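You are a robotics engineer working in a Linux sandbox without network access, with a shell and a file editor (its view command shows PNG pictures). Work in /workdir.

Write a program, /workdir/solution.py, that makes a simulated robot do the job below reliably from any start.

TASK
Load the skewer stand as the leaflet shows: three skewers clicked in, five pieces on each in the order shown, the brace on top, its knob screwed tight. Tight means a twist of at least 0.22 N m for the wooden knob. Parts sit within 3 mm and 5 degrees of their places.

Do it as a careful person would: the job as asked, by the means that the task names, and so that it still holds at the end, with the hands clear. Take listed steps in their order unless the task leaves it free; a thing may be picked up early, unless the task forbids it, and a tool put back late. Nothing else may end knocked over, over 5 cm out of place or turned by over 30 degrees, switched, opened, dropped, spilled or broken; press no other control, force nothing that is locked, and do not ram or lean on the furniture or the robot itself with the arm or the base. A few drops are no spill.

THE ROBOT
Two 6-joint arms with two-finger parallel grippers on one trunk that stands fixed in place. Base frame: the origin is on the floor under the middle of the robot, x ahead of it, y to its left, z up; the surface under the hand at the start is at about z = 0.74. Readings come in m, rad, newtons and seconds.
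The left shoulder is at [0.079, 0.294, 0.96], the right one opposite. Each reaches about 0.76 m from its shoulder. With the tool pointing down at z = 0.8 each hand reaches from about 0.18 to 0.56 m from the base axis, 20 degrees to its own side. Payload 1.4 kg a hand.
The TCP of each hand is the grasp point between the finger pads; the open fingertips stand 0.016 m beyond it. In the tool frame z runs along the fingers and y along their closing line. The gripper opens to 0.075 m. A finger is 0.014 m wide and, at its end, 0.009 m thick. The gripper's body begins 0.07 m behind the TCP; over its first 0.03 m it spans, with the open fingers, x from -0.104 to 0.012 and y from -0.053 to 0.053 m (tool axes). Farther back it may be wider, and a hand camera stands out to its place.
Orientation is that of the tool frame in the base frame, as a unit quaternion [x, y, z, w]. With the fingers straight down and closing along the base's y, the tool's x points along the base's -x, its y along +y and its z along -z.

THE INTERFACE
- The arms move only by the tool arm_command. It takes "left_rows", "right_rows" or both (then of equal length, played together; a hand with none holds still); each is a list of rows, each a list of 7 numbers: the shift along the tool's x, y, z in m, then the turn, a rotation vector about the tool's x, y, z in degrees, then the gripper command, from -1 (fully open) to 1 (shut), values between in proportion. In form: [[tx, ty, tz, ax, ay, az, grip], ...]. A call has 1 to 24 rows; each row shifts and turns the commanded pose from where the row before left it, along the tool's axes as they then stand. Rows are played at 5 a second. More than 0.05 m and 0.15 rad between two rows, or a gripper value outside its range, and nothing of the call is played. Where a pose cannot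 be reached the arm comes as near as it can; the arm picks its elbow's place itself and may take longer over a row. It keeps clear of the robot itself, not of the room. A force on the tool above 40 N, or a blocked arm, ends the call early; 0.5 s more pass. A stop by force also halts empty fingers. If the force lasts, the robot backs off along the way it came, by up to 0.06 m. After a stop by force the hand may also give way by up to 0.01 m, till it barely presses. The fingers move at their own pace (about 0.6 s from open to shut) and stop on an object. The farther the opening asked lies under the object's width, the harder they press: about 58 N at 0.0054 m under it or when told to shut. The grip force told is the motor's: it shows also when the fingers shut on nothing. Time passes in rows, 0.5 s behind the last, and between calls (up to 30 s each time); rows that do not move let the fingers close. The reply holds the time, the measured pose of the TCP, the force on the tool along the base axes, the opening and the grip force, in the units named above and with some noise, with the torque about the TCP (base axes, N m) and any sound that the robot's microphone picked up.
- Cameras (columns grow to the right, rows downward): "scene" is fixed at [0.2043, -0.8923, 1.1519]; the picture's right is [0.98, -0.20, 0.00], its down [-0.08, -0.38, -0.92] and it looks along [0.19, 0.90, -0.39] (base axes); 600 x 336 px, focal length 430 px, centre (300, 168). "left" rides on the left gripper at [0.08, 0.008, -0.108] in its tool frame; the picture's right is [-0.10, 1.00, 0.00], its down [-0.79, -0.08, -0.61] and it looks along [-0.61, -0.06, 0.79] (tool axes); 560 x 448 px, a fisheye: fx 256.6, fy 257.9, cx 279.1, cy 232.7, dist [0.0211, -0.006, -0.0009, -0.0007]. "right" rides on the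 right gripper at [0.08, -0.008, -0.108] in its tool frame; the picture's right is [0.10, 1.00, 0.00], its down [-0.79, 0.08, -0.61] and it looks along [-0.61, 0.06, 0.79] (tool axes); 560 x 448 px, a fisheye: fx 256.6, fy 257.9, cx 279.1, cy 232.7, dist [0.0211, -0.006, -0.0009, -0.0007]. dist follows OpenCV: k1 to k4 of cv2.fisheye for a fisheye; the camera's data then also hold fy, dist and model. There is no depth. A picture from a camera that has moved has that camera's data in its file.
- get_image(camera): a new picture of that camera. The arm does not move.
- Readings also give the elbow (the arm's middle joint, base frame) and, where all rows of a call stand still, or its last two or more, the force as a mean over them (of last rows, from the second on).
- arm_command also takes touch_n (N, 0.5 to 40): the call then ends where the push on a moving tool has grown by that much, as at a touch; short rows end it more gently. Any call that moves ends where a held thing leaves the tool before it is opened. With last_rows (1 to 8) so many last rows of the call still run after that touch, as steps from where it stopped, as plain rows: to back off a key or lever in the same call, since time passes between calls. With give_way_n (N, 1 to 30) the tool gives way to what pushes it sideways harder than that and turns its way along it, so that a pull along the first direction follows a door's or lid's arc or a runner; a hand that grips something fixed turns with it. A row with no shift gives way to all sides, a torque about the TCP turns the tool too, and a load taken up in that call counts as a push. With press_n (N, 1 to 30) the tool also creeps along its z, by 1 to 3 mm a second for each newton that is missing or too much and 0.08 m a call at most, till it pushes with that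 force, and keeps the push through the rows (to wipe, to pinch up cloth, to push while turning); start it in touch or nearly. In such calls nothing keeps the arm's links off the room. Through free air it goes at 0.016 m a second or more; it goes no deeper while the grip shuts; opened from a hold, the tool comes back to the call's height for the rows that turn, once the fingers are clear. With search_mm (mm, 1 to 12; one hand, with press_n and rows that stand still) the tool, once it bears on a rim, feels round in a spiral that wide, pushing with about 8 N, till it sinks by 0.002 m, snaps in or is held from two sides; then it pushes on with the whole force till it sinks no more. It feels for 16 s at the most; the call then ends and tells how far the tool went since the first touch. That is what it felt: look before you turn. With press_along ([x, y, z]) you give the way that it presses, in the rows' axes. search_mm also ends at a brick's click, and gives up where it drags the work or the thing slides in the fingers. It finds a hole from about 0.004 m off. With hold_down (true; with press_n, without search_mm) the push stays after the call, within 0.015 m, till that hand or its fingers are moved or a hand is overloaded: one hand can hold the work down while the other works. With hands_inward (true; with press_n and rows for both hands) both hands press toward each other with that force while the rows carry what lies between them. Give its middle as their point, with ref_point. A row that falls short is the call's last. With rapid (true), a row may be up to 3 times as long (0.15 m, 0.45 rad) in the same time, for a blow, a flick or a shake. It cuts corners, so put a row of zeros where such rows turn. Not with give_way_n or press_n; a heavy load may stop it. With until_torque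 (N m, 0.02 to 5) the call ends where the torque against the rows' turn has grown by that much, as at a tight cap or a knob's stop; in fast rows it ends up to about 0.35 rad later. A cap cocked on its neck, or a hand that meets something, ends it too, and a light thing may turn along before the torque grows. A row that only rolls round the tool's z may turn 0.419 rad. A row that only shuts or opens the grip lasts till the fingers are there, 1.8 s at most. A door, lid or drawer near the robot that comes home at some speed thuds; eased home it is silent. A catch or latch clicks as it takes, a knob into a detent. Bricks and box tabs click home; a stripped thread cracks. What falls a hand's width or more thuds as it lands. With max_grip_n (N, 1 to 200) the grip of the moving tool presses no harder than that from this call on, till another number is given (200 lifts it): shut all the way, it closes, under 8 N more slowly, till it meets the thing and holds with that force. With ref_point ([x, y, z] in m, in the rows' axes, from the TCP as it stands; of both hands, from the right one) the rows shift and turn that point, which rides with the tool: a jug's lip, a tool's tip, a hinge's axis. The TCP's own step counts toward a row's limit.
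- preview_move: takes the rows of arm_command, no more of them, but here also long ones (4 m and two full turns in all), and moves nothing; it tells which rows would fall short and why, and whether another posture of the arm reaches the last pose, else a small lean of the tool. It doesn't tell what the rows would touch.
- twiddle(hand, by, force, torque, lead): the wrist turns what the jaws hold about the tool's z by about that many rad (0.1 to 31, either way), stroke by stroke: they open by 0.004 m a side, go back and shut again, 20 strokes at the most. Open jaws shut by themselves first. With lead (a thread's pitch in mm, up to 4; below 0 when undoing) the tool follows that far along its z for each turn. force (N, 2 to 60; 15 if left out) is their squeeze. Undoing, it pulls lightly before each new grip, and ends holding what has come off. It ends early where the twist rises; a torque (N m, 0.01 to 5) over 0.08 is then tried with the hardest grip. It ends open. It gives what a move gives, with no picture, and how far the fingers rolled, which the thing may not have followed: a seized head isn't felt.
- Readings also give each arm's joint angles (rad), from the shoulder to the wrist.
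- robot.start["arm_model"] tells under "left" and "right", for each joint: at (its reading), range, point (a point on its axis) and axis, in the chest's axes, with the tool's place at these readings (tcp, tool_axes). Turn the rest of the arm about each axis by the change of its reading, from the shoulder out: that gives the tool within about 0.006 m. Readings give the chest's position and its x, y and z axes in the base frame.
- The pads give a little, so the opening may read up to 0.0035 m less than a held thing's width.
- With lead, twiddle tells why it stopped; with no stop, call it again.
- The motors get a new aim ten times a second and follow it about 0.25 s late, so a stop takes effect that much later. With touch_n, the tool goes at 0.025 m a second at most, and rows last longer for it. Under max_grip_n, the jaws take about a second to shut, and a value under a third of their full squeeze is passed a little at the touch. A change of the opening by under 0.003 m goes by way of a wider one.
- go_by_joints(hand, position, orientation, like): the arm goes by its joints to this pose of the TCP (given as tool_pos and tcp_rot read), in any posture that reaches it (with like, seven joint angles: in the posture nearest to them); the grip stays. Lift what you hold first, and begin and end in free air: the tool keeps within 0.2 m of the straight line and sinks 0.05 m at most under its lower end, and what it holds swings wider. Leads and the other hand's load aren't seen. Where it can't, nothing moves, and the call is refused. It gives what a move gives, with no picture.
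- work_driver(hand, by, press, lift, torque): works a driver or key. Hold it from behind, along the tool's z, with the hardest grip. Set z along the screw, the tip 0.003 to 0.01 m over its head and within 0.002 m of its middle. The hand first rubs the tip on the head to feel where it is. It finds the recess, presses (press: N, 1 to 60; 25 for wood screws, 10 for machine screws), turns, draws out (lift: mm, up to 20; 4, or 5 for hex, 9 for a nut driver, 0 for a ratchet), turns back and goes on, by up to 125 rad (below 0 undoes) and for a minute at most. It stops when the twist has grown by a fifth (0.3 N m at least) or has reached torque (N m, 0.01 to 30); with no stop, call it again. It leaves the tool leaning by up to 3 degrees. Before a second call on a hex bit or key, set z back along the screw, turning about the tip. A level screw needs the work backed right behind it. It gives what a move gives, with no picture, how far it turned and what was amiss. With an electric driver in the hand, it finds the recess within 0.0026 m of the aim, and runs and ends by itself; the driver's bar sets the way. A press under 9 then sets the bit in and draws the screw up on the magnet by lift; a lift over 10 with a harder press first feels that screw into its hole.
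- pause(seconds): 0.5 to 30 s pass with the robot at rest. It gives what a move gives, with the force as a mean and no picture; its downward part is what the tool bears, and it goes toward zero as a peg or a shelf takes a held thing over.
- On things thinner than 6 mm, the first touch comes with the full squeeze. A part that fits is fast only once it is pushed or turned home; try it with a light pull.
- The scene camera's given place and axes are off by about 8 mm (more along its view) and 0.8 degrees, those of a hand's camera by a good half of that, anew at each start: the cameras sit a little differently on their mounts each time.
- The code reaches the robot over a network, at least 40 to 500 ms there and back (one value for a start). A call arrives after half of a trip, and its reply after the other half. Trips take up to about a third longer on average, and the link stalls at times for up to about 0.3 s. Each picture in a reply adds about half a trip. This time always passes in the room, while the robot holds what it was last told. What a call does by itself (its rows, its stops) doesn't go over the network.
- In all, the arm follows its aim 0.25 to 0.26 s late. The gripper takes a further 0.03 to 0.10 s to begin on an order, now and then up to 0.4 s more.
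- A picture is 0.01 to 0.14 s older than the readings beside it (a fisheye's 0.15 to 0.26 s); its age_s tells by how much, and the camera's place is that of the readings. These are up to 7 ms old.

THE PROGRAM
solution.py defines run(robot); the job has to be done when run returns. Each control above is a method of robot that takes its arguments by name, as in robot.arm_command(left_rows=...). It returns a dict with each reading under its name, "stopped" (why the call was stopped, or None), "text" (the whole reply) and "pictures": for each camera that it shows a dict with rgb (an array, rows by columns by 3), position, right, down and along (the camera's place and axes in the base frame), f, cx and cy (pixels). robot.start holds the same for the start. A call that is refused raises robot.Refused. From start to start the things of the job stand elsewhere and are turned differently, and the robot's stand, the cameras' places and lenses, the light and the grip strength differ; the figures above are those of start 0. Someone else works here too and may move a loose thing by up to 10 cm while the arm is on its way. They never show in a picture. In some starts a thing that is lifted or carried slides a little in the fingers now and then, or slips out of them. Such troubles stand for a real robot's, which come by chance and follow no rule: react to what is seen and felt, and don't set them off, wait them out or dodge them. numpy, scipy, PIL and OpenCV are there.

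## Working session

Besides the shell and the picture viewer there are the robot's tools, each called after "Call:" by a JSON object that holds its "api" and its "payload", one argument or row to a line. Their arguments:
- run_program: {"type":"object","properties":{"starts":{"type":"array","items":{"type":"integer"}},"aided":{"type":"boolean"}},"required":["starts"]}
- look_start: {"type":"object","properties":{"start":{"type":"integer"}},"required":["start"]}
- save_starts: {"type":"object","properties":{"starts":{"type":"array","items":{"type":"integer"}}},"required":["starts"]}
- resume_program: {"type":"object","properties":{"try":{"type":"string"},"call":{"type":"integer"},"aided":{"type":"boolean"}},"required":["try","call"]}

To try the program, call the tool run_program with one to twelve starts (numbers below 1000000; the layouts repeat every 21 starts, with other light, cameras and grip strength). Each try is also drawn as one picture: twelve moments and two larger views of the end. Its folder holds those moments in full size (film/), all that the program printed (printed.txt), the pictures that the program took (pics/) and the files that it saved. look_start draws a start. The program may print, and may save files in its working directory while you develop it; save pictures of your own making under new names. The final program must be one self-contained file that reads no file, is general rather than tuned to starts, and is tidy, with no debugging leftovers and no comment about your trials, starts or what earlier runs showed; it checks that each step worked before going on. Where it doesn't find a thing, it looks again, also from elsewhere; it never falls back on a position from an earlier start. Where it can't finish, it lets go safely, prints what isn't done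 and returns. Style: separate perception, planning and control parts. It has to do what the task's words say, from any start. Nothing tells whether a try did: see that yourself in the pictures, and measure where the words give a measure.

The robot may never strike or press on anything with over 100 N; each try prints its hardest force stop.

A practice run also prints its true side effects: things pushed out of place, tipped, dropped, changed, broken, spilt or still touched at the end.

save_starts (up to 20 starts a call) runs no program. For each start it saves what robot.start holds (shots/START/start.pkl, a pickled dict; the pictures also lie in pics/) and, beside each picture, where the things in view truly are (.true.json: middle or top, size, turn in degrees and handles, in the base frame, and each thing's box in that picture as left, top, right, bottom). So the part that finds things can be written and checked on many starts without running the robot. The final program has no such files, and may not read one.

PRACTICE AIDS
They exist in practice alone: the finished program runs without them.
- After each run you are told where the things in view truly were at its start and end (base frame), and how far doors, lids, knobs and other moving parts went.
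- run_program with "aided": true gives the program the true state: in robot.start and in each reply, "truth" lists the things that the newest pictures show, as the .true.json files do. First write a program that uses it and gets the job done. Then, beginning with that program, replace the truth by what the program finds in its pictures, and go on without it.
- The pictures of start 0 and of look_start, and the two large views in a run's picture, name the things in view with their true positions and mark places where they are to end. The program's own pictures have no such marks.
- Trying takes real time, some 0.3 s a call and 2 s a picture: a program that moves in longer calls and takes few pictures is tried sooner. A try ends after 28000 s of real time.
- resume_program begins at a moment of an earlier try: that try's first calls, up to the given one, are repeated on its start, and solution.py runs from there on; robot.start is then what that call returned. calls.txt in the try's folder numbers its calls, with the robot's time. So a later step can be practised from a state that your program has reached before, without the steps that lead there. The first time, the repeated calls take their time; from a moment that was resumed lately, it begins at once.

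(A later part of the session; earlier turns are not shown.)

```bash
cd /workdir/dev; ls; wc -l m*.py; cat m4_things.py
```

```text
_a.py
_e.py
_p.py
_res.py
base.py
build.sh
cache
cam.py
dims.py
e4.py
e5.py
e6.py
e7.py
ed.py
edge.py
fallen.py
hov.py
hs.py
ih.py
kin.py
lib.py
lib0.py
m1_geom.py
m2_kin.py
m3_view.py
m4_things.py
m5_plan.py
m6_arm.py
m7_job.py
mkcache.py
off.py
old
ov.sh
pose5.pkl
pose5b.pkl
rec.py
res.sh
sh.py
sv.py
t1.py
t10.py
t11.py
t12.py
t13.py
t14.py
t15.py
t16.py
t17.py
t18.py
t19.py
t2.py
t20.py
t21.py
t22.py
t23.py
t24.py
t25.py
t26.py
t27.py
t28.py
t29.py
t3.py
t30.py
t31.py
t32.py
t33.py
t4.py
t40.py
t41.py
t42.py
t43.py
t44.py
t45.py
t46.py
t47.py
t48.py
t5.py
t50.py
t51.py
t52.py
t53.py
t54.py
t55.py
t56.py
t57.py
t58.py
t59.py
t6.py
t60.py
t61.py
t62.py
t63.py
t64.py
t65.py
t66.py
t67.py
t68.py
t69.py
t7.py
t70.py
t71.py
t72.py
t73.py
t74.py
t75.py
t76.py
t77.py
t78.py
t79.py
t8.py
t80.py
t81.py
t82.py
t83.py
t84.py
t85.py
t86.py
t87.py
t88.py
t89.py
t9.py
t90.py
t91.py
t92.py
t93.py
t94.py
t95.py
t96.py
u.py
x_block.py
x_drop.py
x_pick.py
x_prev.py
x_res.py
x_touch.py
   141 m1_geom.py
   105 m2_kin.py
   332 m3_view.py
   912 m4_things.py
   451 m5_plan.py
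   224 m6_arm.py
   479 m7_job.py
     9 mkcache.py
  2653 total
# ======================================================================================
# Perception: the things on the table
# ======================================================================================

TABLE = 0.74
BOARD = 10 * MM

SOCKETS = 64 * MM * heading(np.array([180, 60, -60]) * DEG)
SOCKET_TOP = 26.5 * MM
COLLAR_TOP = 30.5 * MM
SKEWER_LENGTH = 147 * MM
MIDWAY = 64 * MM
SHOULDER_TOP = 155.5 * MM
BRACE_TOP = 169.5 * MM
STUD_TOP = 182 * MM
THREAD = 7.5 * MM
TRAY = 5 * MM
RIM = 18.4 * MM
RIM_PARTS = [Part("dark", lathe((107.8, 18.4), (99, 0), corners=120), 17.4 * MM)]
SOCKET_PARTS = [Part("brass", lathe((10.8, 5), (10.8, 26.4)) + at, 12 * MM) for at in SOCKETS]
POST_PARTS = [Part(None, lathe((4.9, 20), (4.9, 154.5)), 30 * MM), Part(None, lathe((10.1, 154.5), (10.1, 155.4))),
              Part(None, lathe((3.65, 155.4), (3.65, 181.9)))]
SHAFT = lathe((2.95, 0), (2.95, 136.6), (0.4, 146.8), corners=16)
PEG = Pose([-0.045, 0, 0.026])
HOLDER = Pose([0.1025, 0, 0.02])
HOLDER_SIZE = (34, 164)
TABLE_SIZE = (620, 1200)
BOARD_SIZES = {"white": (319.6, 209.7), "wood": (269.5, 189.7)}


def on_table(xy, yaw=0.0, height=0.0):
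    return Pose([xy[0], xy[1], TABLE + height], about(2, yaw))


def board_parts(name):
    return [Part(name, slab(*BOARD_SIZES[name], 12, (0, 0), (0, 10)), 9 * MM)]


def facing(view, pose):
    """The cosine of the angle between a thing's axis and the way to the camera."""
    return unit(view.pose.p - pose.p) @ pose.axis


def spins(period):
    """Turns about a thing's axis that leave it looking the same; a period of 0 stands for a round thing."""
    return Pose(np.zeros(3), about(2, np.arange(0, 2 * np.pi - 0.01, period or 15 * DEG)))


class Kind:
    """A sort of loose thing, in its own frame with z along its axis.

    parts give its outline and holes what shows besides from close by, pucks (x, y, z, radius, half height)
    enclose it, width is what the jaws span, tips the heights at which the fingertips may end (the best first), symmetry
    the turn after which it looks the same (0 if round), and skin the ranges of hue and chroma by which it is known.
    It can be gripped alike in each of the attitudes in sides, at the cost in skews.
    """

    def __init__(self, name, parts, pucks, width, tips, symmetry=0, skin=None, holes=()):
        self.name, self.parts, self.holes, self.symmetry, self.skin = name, parts, list(holes), symmetry * DEG, skin
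        self.pucks, self.width, self.tips = np.array(pucks, float) * MM, width * MM, np.array(tips) * MM
        self.body = np.vstack([part.body for part in parts])
        self.height = np.ptp(self.body[:, 2])
        self.foot = (self.pucks[:, 2] - self.pucks[:, 4]).min() * UP
        self.opening = self.width + 14 * MM
        self.twins = self.sides = spins(self.symmetry)
        self.skews = 0.0

    def matches(self, view, pixels):
        """Whether the patch that the pixels span has this kind's skin."""
        hue, chroma = view.skin(pixels)
        return self.skin[0] < hue < self.skin[1] and self.skin[2] < chroma < self.skin[3]

    def close_up(self, view, pose):
        """The parts that show from close by."""
        return self.parts + self.holes

    def like(self, pose, other):
        """Of the poses in which the thing looks the same as in pose, the one turned most like other."""
        twins = pose @ self.twins
        twin = twins[np.sum(twins.R * other.R, (1, 2)).argmax()]
        return twin if self.symmetry else Pose(twin.p, turn_onto(other.axis, twin.axis) @ other.R)


class Piece(Kind):
    """A piece of food: round or square with rounded edges, a hole along its axis, and alike at both ends."""

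    def __init__(self, name, material, width, height, corner, edge, skin):
        rounding = [(edge, -height / 2), (0.3 * edge, 0.3 * edge - height / 2), (0, edge - height / 2)]
        body = slab(width, width, corner, *rounding, *[(inset, -z) for inset, z in rounding])
        super().__init__(name, [Part(material, body)], [(0, 0, 0, norm(body[:, :2]).max() / MM, height / 2)], width,
                         [z - height / 2 for z in (3.5, 8, 12) if height - z > 6.5], 90 * (corner < width / 2), skin)
        self.twins, self.sides = (Pose(np.zeros(3), np.vstack([R, about(0, np.pi) @ R])) for R in (self.twins.R, spins(0).R))
        spans = np.ptp(self.sides.inverse().points(body)[..., 1], axis=-1)
        self.skews = 3 * ramp(spans - self.width, 0.5 * MM, 6.5 * MM)
        self.opening = max(self.opening, spans.max() + 10 * MM)

    def close_up(self, view, pose):
        hole = Part(None, lathe((4.5, np.sign(facing(view, pose)) * self.height / 2 / MM)))
        return self.parts + [hole] * int(abs(facing(view, pose)) > 0.3)


class Skewer(Kind):
    """From its tip's side a skewer shows the top of its collar; from elsewhere the collar's edge and the foot as well."""

    PROFILE = [Part(None, lathe((10.2, -4), (10.2, 0))), Part(None, lathe((1.5, -19.5), (2.95, -17), (2.95, -4), corners=16)),
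               Part(None, SHAFT, 3 * MM)]

    def close_up(self, view, pose):
        return self.parts if facing(view, pose) > 0.4 else self.PROFILE


ONION = Piece("onion", "onion", 34.7, 18, 17.35, 1.3, (-48, -15, 0.2, 1.5))
PIECES = [ONION,
          Piece("pork", "meat", 30.5, 27, 7.8, 2.0, (8, 28, 0.2, 0.44)),
          Piece("pickle", "pickle", 29.0, 19, 14.5, 1.4, (86, 115, 0.45, 1.5)),
          Piece("sausage", "meat", 30.8, 23, 15.4, 1.2, (10, 30, 0.44, 1.2)),
          Piece("pineapple", "pineapple", 30.7, 20, 6.4, 2.2, (72, 85, 0.55, 1.5))]
SKEWER = Skewer("skewer", [Part("steel", lathe((10.3, -0.6))), Part(None, SHAFT, 8 * MM)],
                [(0, 0, -2, 9.5, 2), (0, 0, -12, 5, 5)] + [(0, 0, z, 3, 5) for z in range(5, 143, 10)], 5.8,
                (90, 100, 115, 60, 40, 22))
BRACE_ARM = slab(44, 12.7, 0.1, (0, 5.1)) + [0.035, 0, 0]
BRACE = Kind("brace", [Part("steel", lathe((15.1, 14.2)))]
             + [Part("steel", BRACE_ARM @ about(2, bearing(at)).T) for at in SOCKETS]
             + [Part("steel", lathe((10.25, 5.9)) + at) for at in SOCKETS],
             [(0, 0, 7, 15, 7)] + [(*at[:2] * f / MM, 3, 9.8, 3) for at in SOCKETS for f in (0.4, 0.7, 1)],
             29, (6.5,), 120,
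             holes=[Part(None, lathe((4.7, 14.21)))] + [Part(None, lathe((4.3, 5.91)) + at) for at in SOCKETS])
KNOB = Kind("knob", [Part("knob", lathe((10.4, -12.3), (17.6, -6.4), (17.6, 4.3), (16.2, 6.4))),
                     Part(None, lathe((10.4, -27), (10.4, -12.3)))],
            [(0, 0, -1, 17.6, 7.4), (0, 0, -17.5, 10.4, 9.5)], 35, (-6,), 0, (32, 44, 0.4, 0.9))
STUD = Kind("stud", POST_PARTS[2:], [(0, 0, 169, 3.65, 13)], 7.3, (159, 171.5))
# The tilts (degrees) at which things rest on their sides; the knob does so with its nut down or up.
SIDE_RESTS = {**{kind: (90,) for kind in PIECES}, KNOB: (70, 100), SKEWER: (93,)}
WANTED = {SKEWER: 3, **{kind: 3 for kind in PIECES}, BRACE: 1, KNOB: 1}


class Thing:
    def __init__(self, kind, pose):
        self.kind, self.pose = kind, pose

    @property
    def in_holder(self):
        """Whether it is a skewer that stands in a hole."""
        return self.kind is SKEWER and self.pose.axis[2] > 0.98

    @property
    def fallen(self):
        return self.kind is SKEWER and not self.in_holder


class Load(Thing):
    """A thing in the jaws: its pose in the tool frame, that pose as it was taken, and whether it has bumped since."""

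    def __init__(self, kind, pose, bumped=False):
        super().__init__(kind, pose)
        self.taken, self.bumped = pose, bumped

    @property
    def askew(self):
        """Whether its axis has slid out past the fingertips or, for a skewer or the knob, has pivoted."""
        pivoted = self.kind in (SKEWER, KNOB) and angle_between(self.pose.axis, self.taken.axis) > 10 * DEG
        return pivoted or self.pose.point(self.pose.inverse().point(ANCHOR) * UP)[0] > 6.5 * MM


def guess_stand(view):
    """A rough pose of the stand, from brass sockets on a dark tray."""
    spots = []
    for blob in view.blobs("brass"):
        spot = view.on_level(blob.mean(0), TABLE + 0.018)
        around = spot + 0.03 * heading(np.arange(12) * np.pi / 6)
        if 0.2 < spot[0] < 0.7 and abs(spot[1]) < 0.45 and view.at("dark", around).mean() > 0.6:
            spots.append(spot)
    disc = lathe((35, 18), (90, 18), corners=18)
    best, least = None, 0.75
    for a, b in itertools.permutations(spots, 2):
        if abs(norm(b - a) - norm(SOCKETS[1] - SOCKETS[0])) < 0.025:
            yaw = bearing(b - a) - bearing(SOCKETS[1] - SOCKETS[0])
            middle = (a + b) / 2 - about(2, yaw) @ (SOCKETS[0] + SOCKETS[1]) / 2
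            pose = on_table(middle, wrap(yaw, 120 * DEG))
            points = pose.points(disc)
            score = view.at("dark", points)[view.sees(points)].sum() / max(view.sees(points).sum(), 20)
            if score > least:
                best, least = pose, score
    return best


def fit_from_afar(view, parts, pose, doubt, reaches):
    """A fixed thing in a picture whose own pose is uncertain by doubt (shift, turn)."""
    relative = view.pose.inverse() @ pose
    return Fit([view], parts, lambda x: view.pose.nudged(-x) @ relative, np.repeat(doubt, 3), reaches)


def plan_view(views, material, height, step):
    """A map of the table: grid points at a height, and how much they look like the material."""
    flat = np.mgrid[0.13:0.88:step, -0.70:0.66:step].transpose(1, 2, 0)
    grid = np.dstack([flat, np.full(flat.shape[:2], TABLE + height)])
    total, weights = 0.0, 1e-9
    for view in views:
        uv, sight = view.project(grid), grid - view.pose.p
        weight = (sample(view.free, uv) > 0.99) * (sight[..., 2] / norm(sight) ** 2) ** 4
        total, weights = total + sample(view.colour(material), uv) * weight, weights + weight
    return grid, (total / weights).astype(np.float32)


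def best_match(grid, plan, pattern, radius, yaws):
    """Where a pattern (a function of x and y: 1 on the material, -1 off it) suits a map best, and how well."""
    step = grid[1, 0, 0] - grid[0, 0, 0]
    count = int(radius / step)
    offsets = np.mgrid[-count:count + 1, -count:count + 1].transpose(1, 2, 0) * step
    best = (-np.inf, None)
    for yaw in yaws:
        wanted = pattern(*np.moveaxis(offsets @ about(2, yaw)[:2, :2], 2, 0))
        kernel = (wanted > 0) / np.sum(wanted > 0) - (wanted < 0) / np.sum(wanted < 0)
        score = cv2.filter2D(plan, -1, kernel.astype(np.float32), borderType=cv2.BORDER_CONSTANT)
        at = np.unravel_index(score.argmax(), score.shape)
        if score[at] > best[0]:
            best = (score[at], Pose(grid[at], about(2, yaw)))
    return best


def find_rectangle(views, material, height, size, step, yaws):
    """How well a rectangle of the material (size in mm) shows at a height, and its pose."""
    half = np.array(size) * MM / 2

    def pattern(x, y):
        outside = np.maximum(abs(x) - half[0], abs(y) - half[1])
        return -np.sign(outside) * (abs(outside) < 0.03)

    return best_match(*plan_view(views, material, height, step), pattern, norm(half + 0.03), yaws)


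def outside_of(pose, size, at):
    """How far points lie outside a rectangle (size in mm), seen from above."""
    return (abs(((at - pose.p) @ pose.R)[..., :2]) - np.array(size) * MM / 2).max(-1)


def find_board(views, name):
    score, pose = find_rectangle(views, name, BOARD, BOARD_SIZES[name], 0.004, np.arange(-90, 90, 3) * DEG)
    fit = fit_pose(views, board_parts(name), pose.shifted(-BOARD * UP), (0.01, 1e-5, 1e-5, 3 * DEG), (8, 4))
    return fit.pose if score > 0.4 else None


def find_leaflet(views, stand):
    """The middle of the leaflet's foot, the edge of the paper beyond the stand."""
    grid, plan = plan_view(views, "white", 0.0, 0.004)
    ahead = grid - stand.p
    plan *= (abs(ahead[..., 0] - 0.24) < 0.14) & (abs(ahead[..., 1]) < 0.4)
    return best_match(grid, plan, lambda x, y: np.sign(x) * (abs(x) < 0.016) * (abs(y) < 0.21), 0.22,
                      np.arange(-30, 31, 2) * DEG)[1]


def find_brace(views, table):
    def pattern(x, y):
        along, across = (np.stack([x, y], -1) @ axes[:, :2].T / 0.064 for axes in (SOCKETS, np.cross(UP, SOCKETS)))
        outside = np.hypot(along - np.clip(along, 0, 0.066), across).min(-1) - 0.006
        return (outside < 0) * 1.0 - ((outside > 0.006) & (outside < 0.02))

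    plans = [plan_view(views, "steel", height, 0.003) for height in (0.011, 0.031)]
    guesses = [best_match(grid, plan * (outside_of(table, TABLE_SIZE, grid) < 0), pattern, 0.095, np.arange(0, 120, 5) * DEG)[1]
               for grid, plan in plans]
    fit = max((fit_pose(views, BRACE.parts, guess.shifted(-0.005 * UP), (0.005, 0.006, 6 * DEG, 5 * DEG), (7, 4, 3, 2))
               for guess in guesses), key=lambda fit: fit.support)
    return [Thing(BRACE, fit.pose)] if fit.agreement > 0.45 else []


def share_of(views, material, points):
    """How much each point shows the material in the views that see it, the near ones counting most."""
    total, weights = 0.0, 0.5
    for view in views:
        uv = view.project(points)
        weight = (sample(view.free, uv) > 0.99) * np.minimum(0.3 / norm(points - view.pose.p), 1) ** 4
        total, weights = total + weight * sample(view.colour(material), uv), weights + weight
    return total / weights


def brassiness(views, pose):
    """How much brass shows where the collar of a skewer at pose would hide its socket."""
    return share_of(views, "brass", pose.points(0.6 * SKEWER.parts[0].body)).mean()


def find_standing(views, places):
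    """The skewers whose collars show at any of the places."""
    fits = [fit_pose(views, SKEWER.parts[:1], place, (0.003, 1e-5, 1e-5, 1e-5), (4, 2)) for place in places]
    return [Thing(SKEWER, fit.pose) for fit in fits if fit.agreement > 0.15 and brassiness(views, fit.pose) < 0.12]
< truncated lines 430-812 >
...kind.height for thing in self.on_socket(socket)[1:])

    def brace_on_peg(self):
        return any(norm(thing.pose.p - (self.boards["wood"] @ PEG).p) < 0.015 for thing in self.of_kind(BRACE))

    def over_edge(self, at, names=tuple(BOARD_SIZES)):
        """How far a point lies outside the nearest board, seen from above."""
        return np.min([outside_of(self.boards[name], BOARD_SIZES[name], at) for name in names], 0)

    def off_table(self, at):
        return outside_of(self.table, TABLE_SIZE, at)

    def by_edge(self, at):
        """Whether a thing near at has a board's edge, the tray's rim or a socket to lean on."""
        from_rim = norm((at - self.stand.p)[:2]) - 0.104
        return min(abs(self.over_edge(at)), abs(from_rim), norm((at - self.stand.points(SOCKETS))[:, :2]).min() - 0.01) < 0.022

    def levels(self, at):
        """The heights of the surfaces on which a thing near at may rest, the lowest first."""
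        if self.in_tray(at):
            return [TABLE + TRAY]
        return [TABLE] * int(self.over_edge(at) > -0.012) + [TABLE + BOARD] * int(self.over_edge(at) < 0.008)

    def settled(self, pose):
        """The pose with a slight tilt taken out: what doesn't lean clearly, or has no edge to lean on, lies flat."""
        upright, limit = np.sign(pose.axis[2]) * UP, (9 if self.by_edge(pose.p) else 16) * DEG
        flat = Pose(pose.p, turn_onto(pose.axis, upright) @ pose.R)
        return flat if angle_between(pose.axis, upright) < limit else pose

    def grounded(self, kind, pose):
        """The pose moved onto what is below if it is nearly there, for an arm's errors make things seem too high or low."""
        gap = min((pose.points(kind.body)[:, 2].min() - level for level in self.levels(pose.p)), key=abs)
        return pose.shifted(-gap * UP) if kind.skin and abs(gap) < 0.009 else pose

    def bedded(self, pose):
        """How a skewer near pose comes to rest on the table, the boards and the tray; as it is if something else props it."""
        z, radii = np.r_[-17, -2, 5:140:4, 146] * MM, np.r_[3, 10.2, [3] * 34, 0.5] * MM
        points = pose.points(np.outer(z, UP))
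        distance = norm((points - self.stand.p)[:, :2])
        floor = np.select([distance < 0.103, distance < 0.109, self.over_edge(points) < 0], [TRAY, RIM, BOARD], 0.0)
        slopes = np.linspace(-0.3, 0.3, 121)[:, None]
        lines = slopes * z + (TABLE + floor + radii - slopes * z).max(1, keepdims=True)
        points[:, 2], measured = lines[lines[:, z.searchsorted(48 * MM)].argmin()], points[:, 2].copy()
        axis = unit(points[-1] - points[0])
        return along(points[0] + (MIDWAY - z[0]) * axis, axis) if abs(points[:, 2] - measured).max() < 8 * MM else pose

    def stand_parts(self):
        """The outline of the stand as it now is."""
        parts = RIM_PARTS + POST_PARTS
        for socket, at in enumerate(SOCKETS):
            count, collar = len(self.on_socket(socket)), at + COLLAR_TOP * UP
            shaft = Part(None, SHAFT + collar, self.stack_top(socket) + 6 * MM)
            bare = Part("steel", SKEWER.parts[0].body + collar)
            parts = parts + ([SOCKET_PARTS[socket]], [shaft, bare], [shaft])[min(count, 2)]
        if not self.lacking(BRACE):
            parts = [part for part in parts if part is not POST_PARTS[2]] + [Part(None, lathe((3.65, 170), (3.65, 181.9)))]
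            parts += [Part(part.material, part.body + SHOULDER_TOP * UP) for part in BRACE.parts]
        return parts

    def stand_in(self, view):
        """The stand's pose as one view has it, or None if it isn't where it was."""
        fit = fit_pose([self.past_the_stacks(view)], self.stand_parts(), self.stand,
                       (4 * MM, 3 * MM, 0.25 * DEG, 0.25 * DEG), (8, 4, 2, 2))
        print('    stand', fit.x[:3] / MM, fit.x[3:] / DEG, 'agree %.2f' % fit.agreement)  #DEV
        return fit.pose if fit.agreement > 0.35 else None

    def past_the_stacks(self, view):
        """The view without the pieces on the skewers."""
        return view.without([(self.stand @ thing.pose).points(1.1 * thing.kind.body)
                             for thing in self.fitted if thing.kind in PIECES])

    def past_the_post(self, view, at):
        """The view without the stand's post, if at lies behind that."""
        behind = (view.pose.p - at)[:2] @ (self.stand.p - at)[:2] > 0
        return view.without([self.stand.points(part.body * [1.25, 1.25, 1]) for part in POST_PARTS] if behind else [])

    def past_the_stand(self, view):
        """The view without the stand's post, its sockets and what it carries."""
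        bodies = [part.body for part in POST_PARTS + SOCKET_PARTS]
        bodies += [thing.pose.points(1.15 * part.body) for thing in self.fitted for part in thing.kind.parts]
        return view.without([self.stand.points(body) for body in bodies])

    def past_the_others(self, view, at):
        """The view without the stand, the pieces that lie nearer than at, and a board or the holder that at lies behind."""
        sight = at - view.pose.p
        bodies = [other.pose.points(1.15 * other.kind.body) for other in self.loose
                  if other.kind.skin and norm(other.pose.p - view.pose.p) < norm(sight) - 0.01 and norm(other.pose.p - at) > 0.015]
        ahead = at - unit(sight) * (0.015 + 0.01 / max(abs(unit(sight)[2]), 0.2))
        for name, pose in self.boards.items():
            if self.over_edge(at, [name]) > 0.012 and self.over_edge(ahead, [name]) < 0:
                near = pose.inverse().point(at)
                bodies.append(pose.points(np.clip(board_parts(name)[0].body, near - 0.06, near + 0.06)))
        holder = self.boards["wood"] @ HOLDER
        beyond, eye = holder.inverse().points([at, view.pose.p])[:, 0]
        if beyond * eye < 0 and outside_of(holder, HOLDER_SIZE, at) > 0:
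            bodies.append(holder.points(slab(*HOLDER_SIZE, 1, (0, -10), (0, 11))))
        return self.past_the_stand(view).without(bodies)

    def renew(self, views):
        """Finds everything anew, from views that cover the table."""
        self.follow_stand(views)
        masked = [self.past_the_stacks(view) for view in views]
        self.stand, boards = register(masked, Landmark(self.stand_parts(), self.stand, (0.01, 1e-5, 1e-5, DEG)))
        self.boards.update(boards)
        for view, registered in zip(views, masked):
            view.pose = registered.pose
        self.take_stock(views)

    def follow_stand(self, views):
        """Finds the stand again, wherever it has been moved to."""
        def pattern(x, y):
            return np.sign(0.105 - np.hypot(x, y)) * (np.hypot(x, y) < 0.125)

        middle = best_match(*plan_view(views, "dark", 0.012, 0.004), pattern, 0.13, [0.0])[1].p
        guesses = [on_table(middle, bearing(self.stand.R[:, 0]) + yaw * DEG) for yaw in range(-48, 61, 12)]
        fits = [fit_pose(views, self.stand_parts(), guess, (0.008, 1e-5, 1e-5, 5 * DEG), (8, 4, 2))
                for guess in [self.stand, *guesses]]
        best = max(fits, key=lambda fit: fit.support * (1 + 0.1 * (fit is fits[0])))
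        print('    follow stand', (best.pose.p - self.stand.p) / MM, [round(fit.agreement, 2) for fit in fits])  #DEV
        if best.agreement > 0.3:
            self.stand = best.pose

    def take_stock(self, views):
        """Finds all the loose things anew, and any piece or knob that has come to rest in its place on the stand."""
        for stack in map(self.on_socket, range(len(SOCKETS))):
            if len(stack) == 1 and brassiness(views, self.stand @ stack[0].pose) > 0.25:
                self.fitted.remove(stack[0])
        kind, known = self.next_kind, [thing for thing in self.loose if thing.kind is not SKEWER]
        if kind and kind.skin:
            seated = [Pose(at + THREAD * UP * (kind is KNOB)) for at in self.seats(kind)]
            self.fitted += [Thing(kind, pose) for pose in seated if colour_share(views, Thing(kind, self.stand @ pose)) > 0.5]
        self.loose = self.find_skewers(views) if kind is SKEWER else []
        views = [self.past_the_stand(view) for view in views]
        if self.lacking(BRACE):
            self.loose += find_brace(views, self.table)
        for kinds in (PIECES, [KNOB]):
            self.look_for(views, kinds)
        for thing in known:
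            if len(self.of_kind(thing.kind)) < self.lacking(thing.kind) and self._vacant(thing.kind, thing.pose.p):
                self.loose.append(thing)

    def find_skewers(self, views):
        """The loose skewers: in the holder, not clicked in their sockets, or fallen."""
        places = [self.boards["wood"] @ HOLDER @ Pose([0, y, 0.0145]) for y in (-0.055, 0, 0.055)]
        skewers = find_standing(views, places + [self.stand @ Pose(at + 3 * MM * UP) for at in self.seats(SKEWER)])
        if len(skewers) < self.lacking(SKEWER):
            fallen = find_fallen([self.past_the_stand(view) for view in views], self.table, skewers)
            skewers += [Thing(SKEWER, self.bedded(thing.pose)) for thing in fallen]
        return skewers

    def look_for(self, views, kinds):
        """Adds the pieces or the knob that the views show where none is known."""
        finds = []
        for kind, at, shown in gather(views, [kind for kind in kinds if self.lacking(kind)], self.stand):
            paper = self.leaflet.inverse().point(at)
            if (paper[0] < 0.005 or abs(paper[1]) > 0.22) and self.off_table(at) < 0.005 and self._vacant(kind, at):
                shown = [self.past_the_others(view, at) for view in shown[:5]]
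                score, pose = resting_poses(shown, kind, at, self.levels(at), self.by_edge(at))[0]
                finds.append((score + 0.1 * len(shown[:4]), score, Thing(kind, self.settled(pose))))
        for attested, score, thing in sorted(finds, key=lambda find: -find[0]):
            surplus = len(self.of_kind(thing.kind)) >= self.lacking(thing.kind)
            if (score > 0.9 if surplus else attested > 0.8) and self._vacant(thing.kind, thing.pose.p):
                self.loose.append(thing)
                print('    new', thing.kind.name, thing.pose.p / MM, 'tilt %.0f score %.2f %.0f' % (angle_between(thing.pose.axis, UP) / DEG, score, (attested - score) * 10))  #DEV

    def _vacant(self, kind, at):
        return all(norm((thing.pose.p - at)[:2]) > (0.032 if kind is KNOB else 0.022)
                   for thing in self.loose if thing.kind.skin or thing.kind is kind)

    def update(self, view):
        """Drops the things that a view shows to be gone, and adds those that it shows anew."""
        for thing in [thing for thing in self.loose if thing.kind.skin and norm(thing.pose.p - view.pose.p) < 0.33]:
            if not colourless(view, thing) and colour_share([self.past_the_others(view, thing.pose.p)], thing) < 0.1:
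                print('    gone', thing.kind.name, thing.pose.p / MM)  #DEV
                self.loose.remove(thing)
        self.look_for([self.past_the_stand(view)], PIECES + [KNOB])

    def examine(self, view, thing):
        """Refits a loose thing from close by, unless it is hidden, and drops it if it isn't there or is something else.

        Returns its pose as this view has it.
        """
        kind, view = thing.kind, self.past_the_others(view, thing.pose.p)
        if kind.skin and view.sees(thing.pose.points(kind.parts[0].body)).mean() < 0.4:
            return thing.pose
        if thing.fallen:
            clarity, thing.pose = recentre(view, thing.pose)
            if clarity < 1:
                self.loose.remove(thing)
            return thing.pose
        spread = (5, 5, 2, 1, 1, 1) if thing.in_holder else (5, 5, 2, 4, 4, 5)
        starts = [thing.pose]
        if kind.skin:
            rays = [unit(at - view.pose.p) for _, at in spot(view, [kind])]
            spots = [view.pose.p + (thing.pose.p - view.pose.p) @ ray * ray for ray in rays]
            at = min((at for at in spots if norm(at - thing.pose.p) < 0.02), key=lambda at: norm(at - thing.pose.p),
                     default=thing.pose.p)
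            resting = resting_poses([view], kind, at, self.levels(at), self.by_edge(at))
            starts += [Pose(at, thing.pose.R), *(kind.like(pose, thing.pose) for _, pose in resting)]
        fits = [refit(view, kind, start, spread) for start in starts]
        print('    ways', ['%.0f: %.2f' % (angle_between(fit.pose.axis, UP) / DEG, fit.agreement) for fit in fits])  #DEV

        def merit(fit):
            unpropped = 0.5 < abs(fit.pose.axis[2]) < 0.96 and not self.by_edge(fit.pose.p)
            return fit.merit + 0.07 * (fit in fits[:2]) + 0.15 * (hole_evidence([view], kind, fit.pose) - unpropped)

        fit = max(fits, key=merit)
        was = thing.pose  #DEV
        seen = fit.pose if kind is BRACE else self.settled(fit.pose)
        thing.pose = self.grounded(kind, seen)
        print('    examine', (thing.pose.p - was.p) / MM, 'tilt %.0f agree %.2f' % (angle_between(fit.pose.axis, UP) / DEG, fit.agreement))  #DEV
        outline = silhouette(view, fit.pose, 0.85 * kind.body)[1]
        looks = [piece for piece in PIECES if kind in PIECES and self.lacking(piece) and piece.matches(view, outline)]
        if fit.agreement < 0.3 or looks and kind not in looks:
            print('    looks', [k.name for k in looks], view.skin(outline))  #DEV
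            self.loose.remove(thing)
            self.loose += [Thing(other, thing.pose) for other in looks if other is not kind]
        return seen

    def between_jaws(self, view, thing):
        """The pose of a thing that the open jaws stand round, as a view has it if it shows it well."""
        view = self.past_the_others(view, thing.pose.p)
        if thing.fallen:
            clarity, pose = recentre(view, thing.pose)
            return pose if clarity > 2 else thing.pose
        spread = (2, 2, 1, 1, 1, 1) if thing.in_holder else (2.5, 2.5, 2.5, 1.5, 1.5, 3)
        fit = max((refit(view, thing.kind, thing.pose, spread, roughly=roughly) for roughly in (False, True)),
                  key=lambda fit: fit.merit)
        print('    at', fit.x[:3] / MM, fit.x[3:] / DEG, 'agree %.2f' % fit.agreement)  #DEV
        return fit.pose if fit.agreement > 0.4 else thing.pose

    def shows(self, view, thing):
        """Whether a view bears out that a thing is in its place on the stand."""
        stand = self.stand_in(view) or self.stand
        pose = stand @ thing.pose
        if thing.kind.skin:
            behind = thing.kind in PIECES and (view.pose.p - pose.p)[:2] @ (stand.p - pose.p)[:2] > 0
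            post = [stand.points(part.body) for part in POST_PARTS] if behind else []
            share = colour_share([view.without(post)], Thing(thing.kind, pose))
            print('    shows', share)  #DEV
            return not share < 0.2
        fit = refit(view, thing.kind, pose, (1, 1, 2, 2, 2, 2))
        print('    shows', fit.x[:3] / MM, fit.x[3:] / DEG, 'agree %.2f' % fit.agreement)  #DEV
        return fit.agreement > 0.25
```

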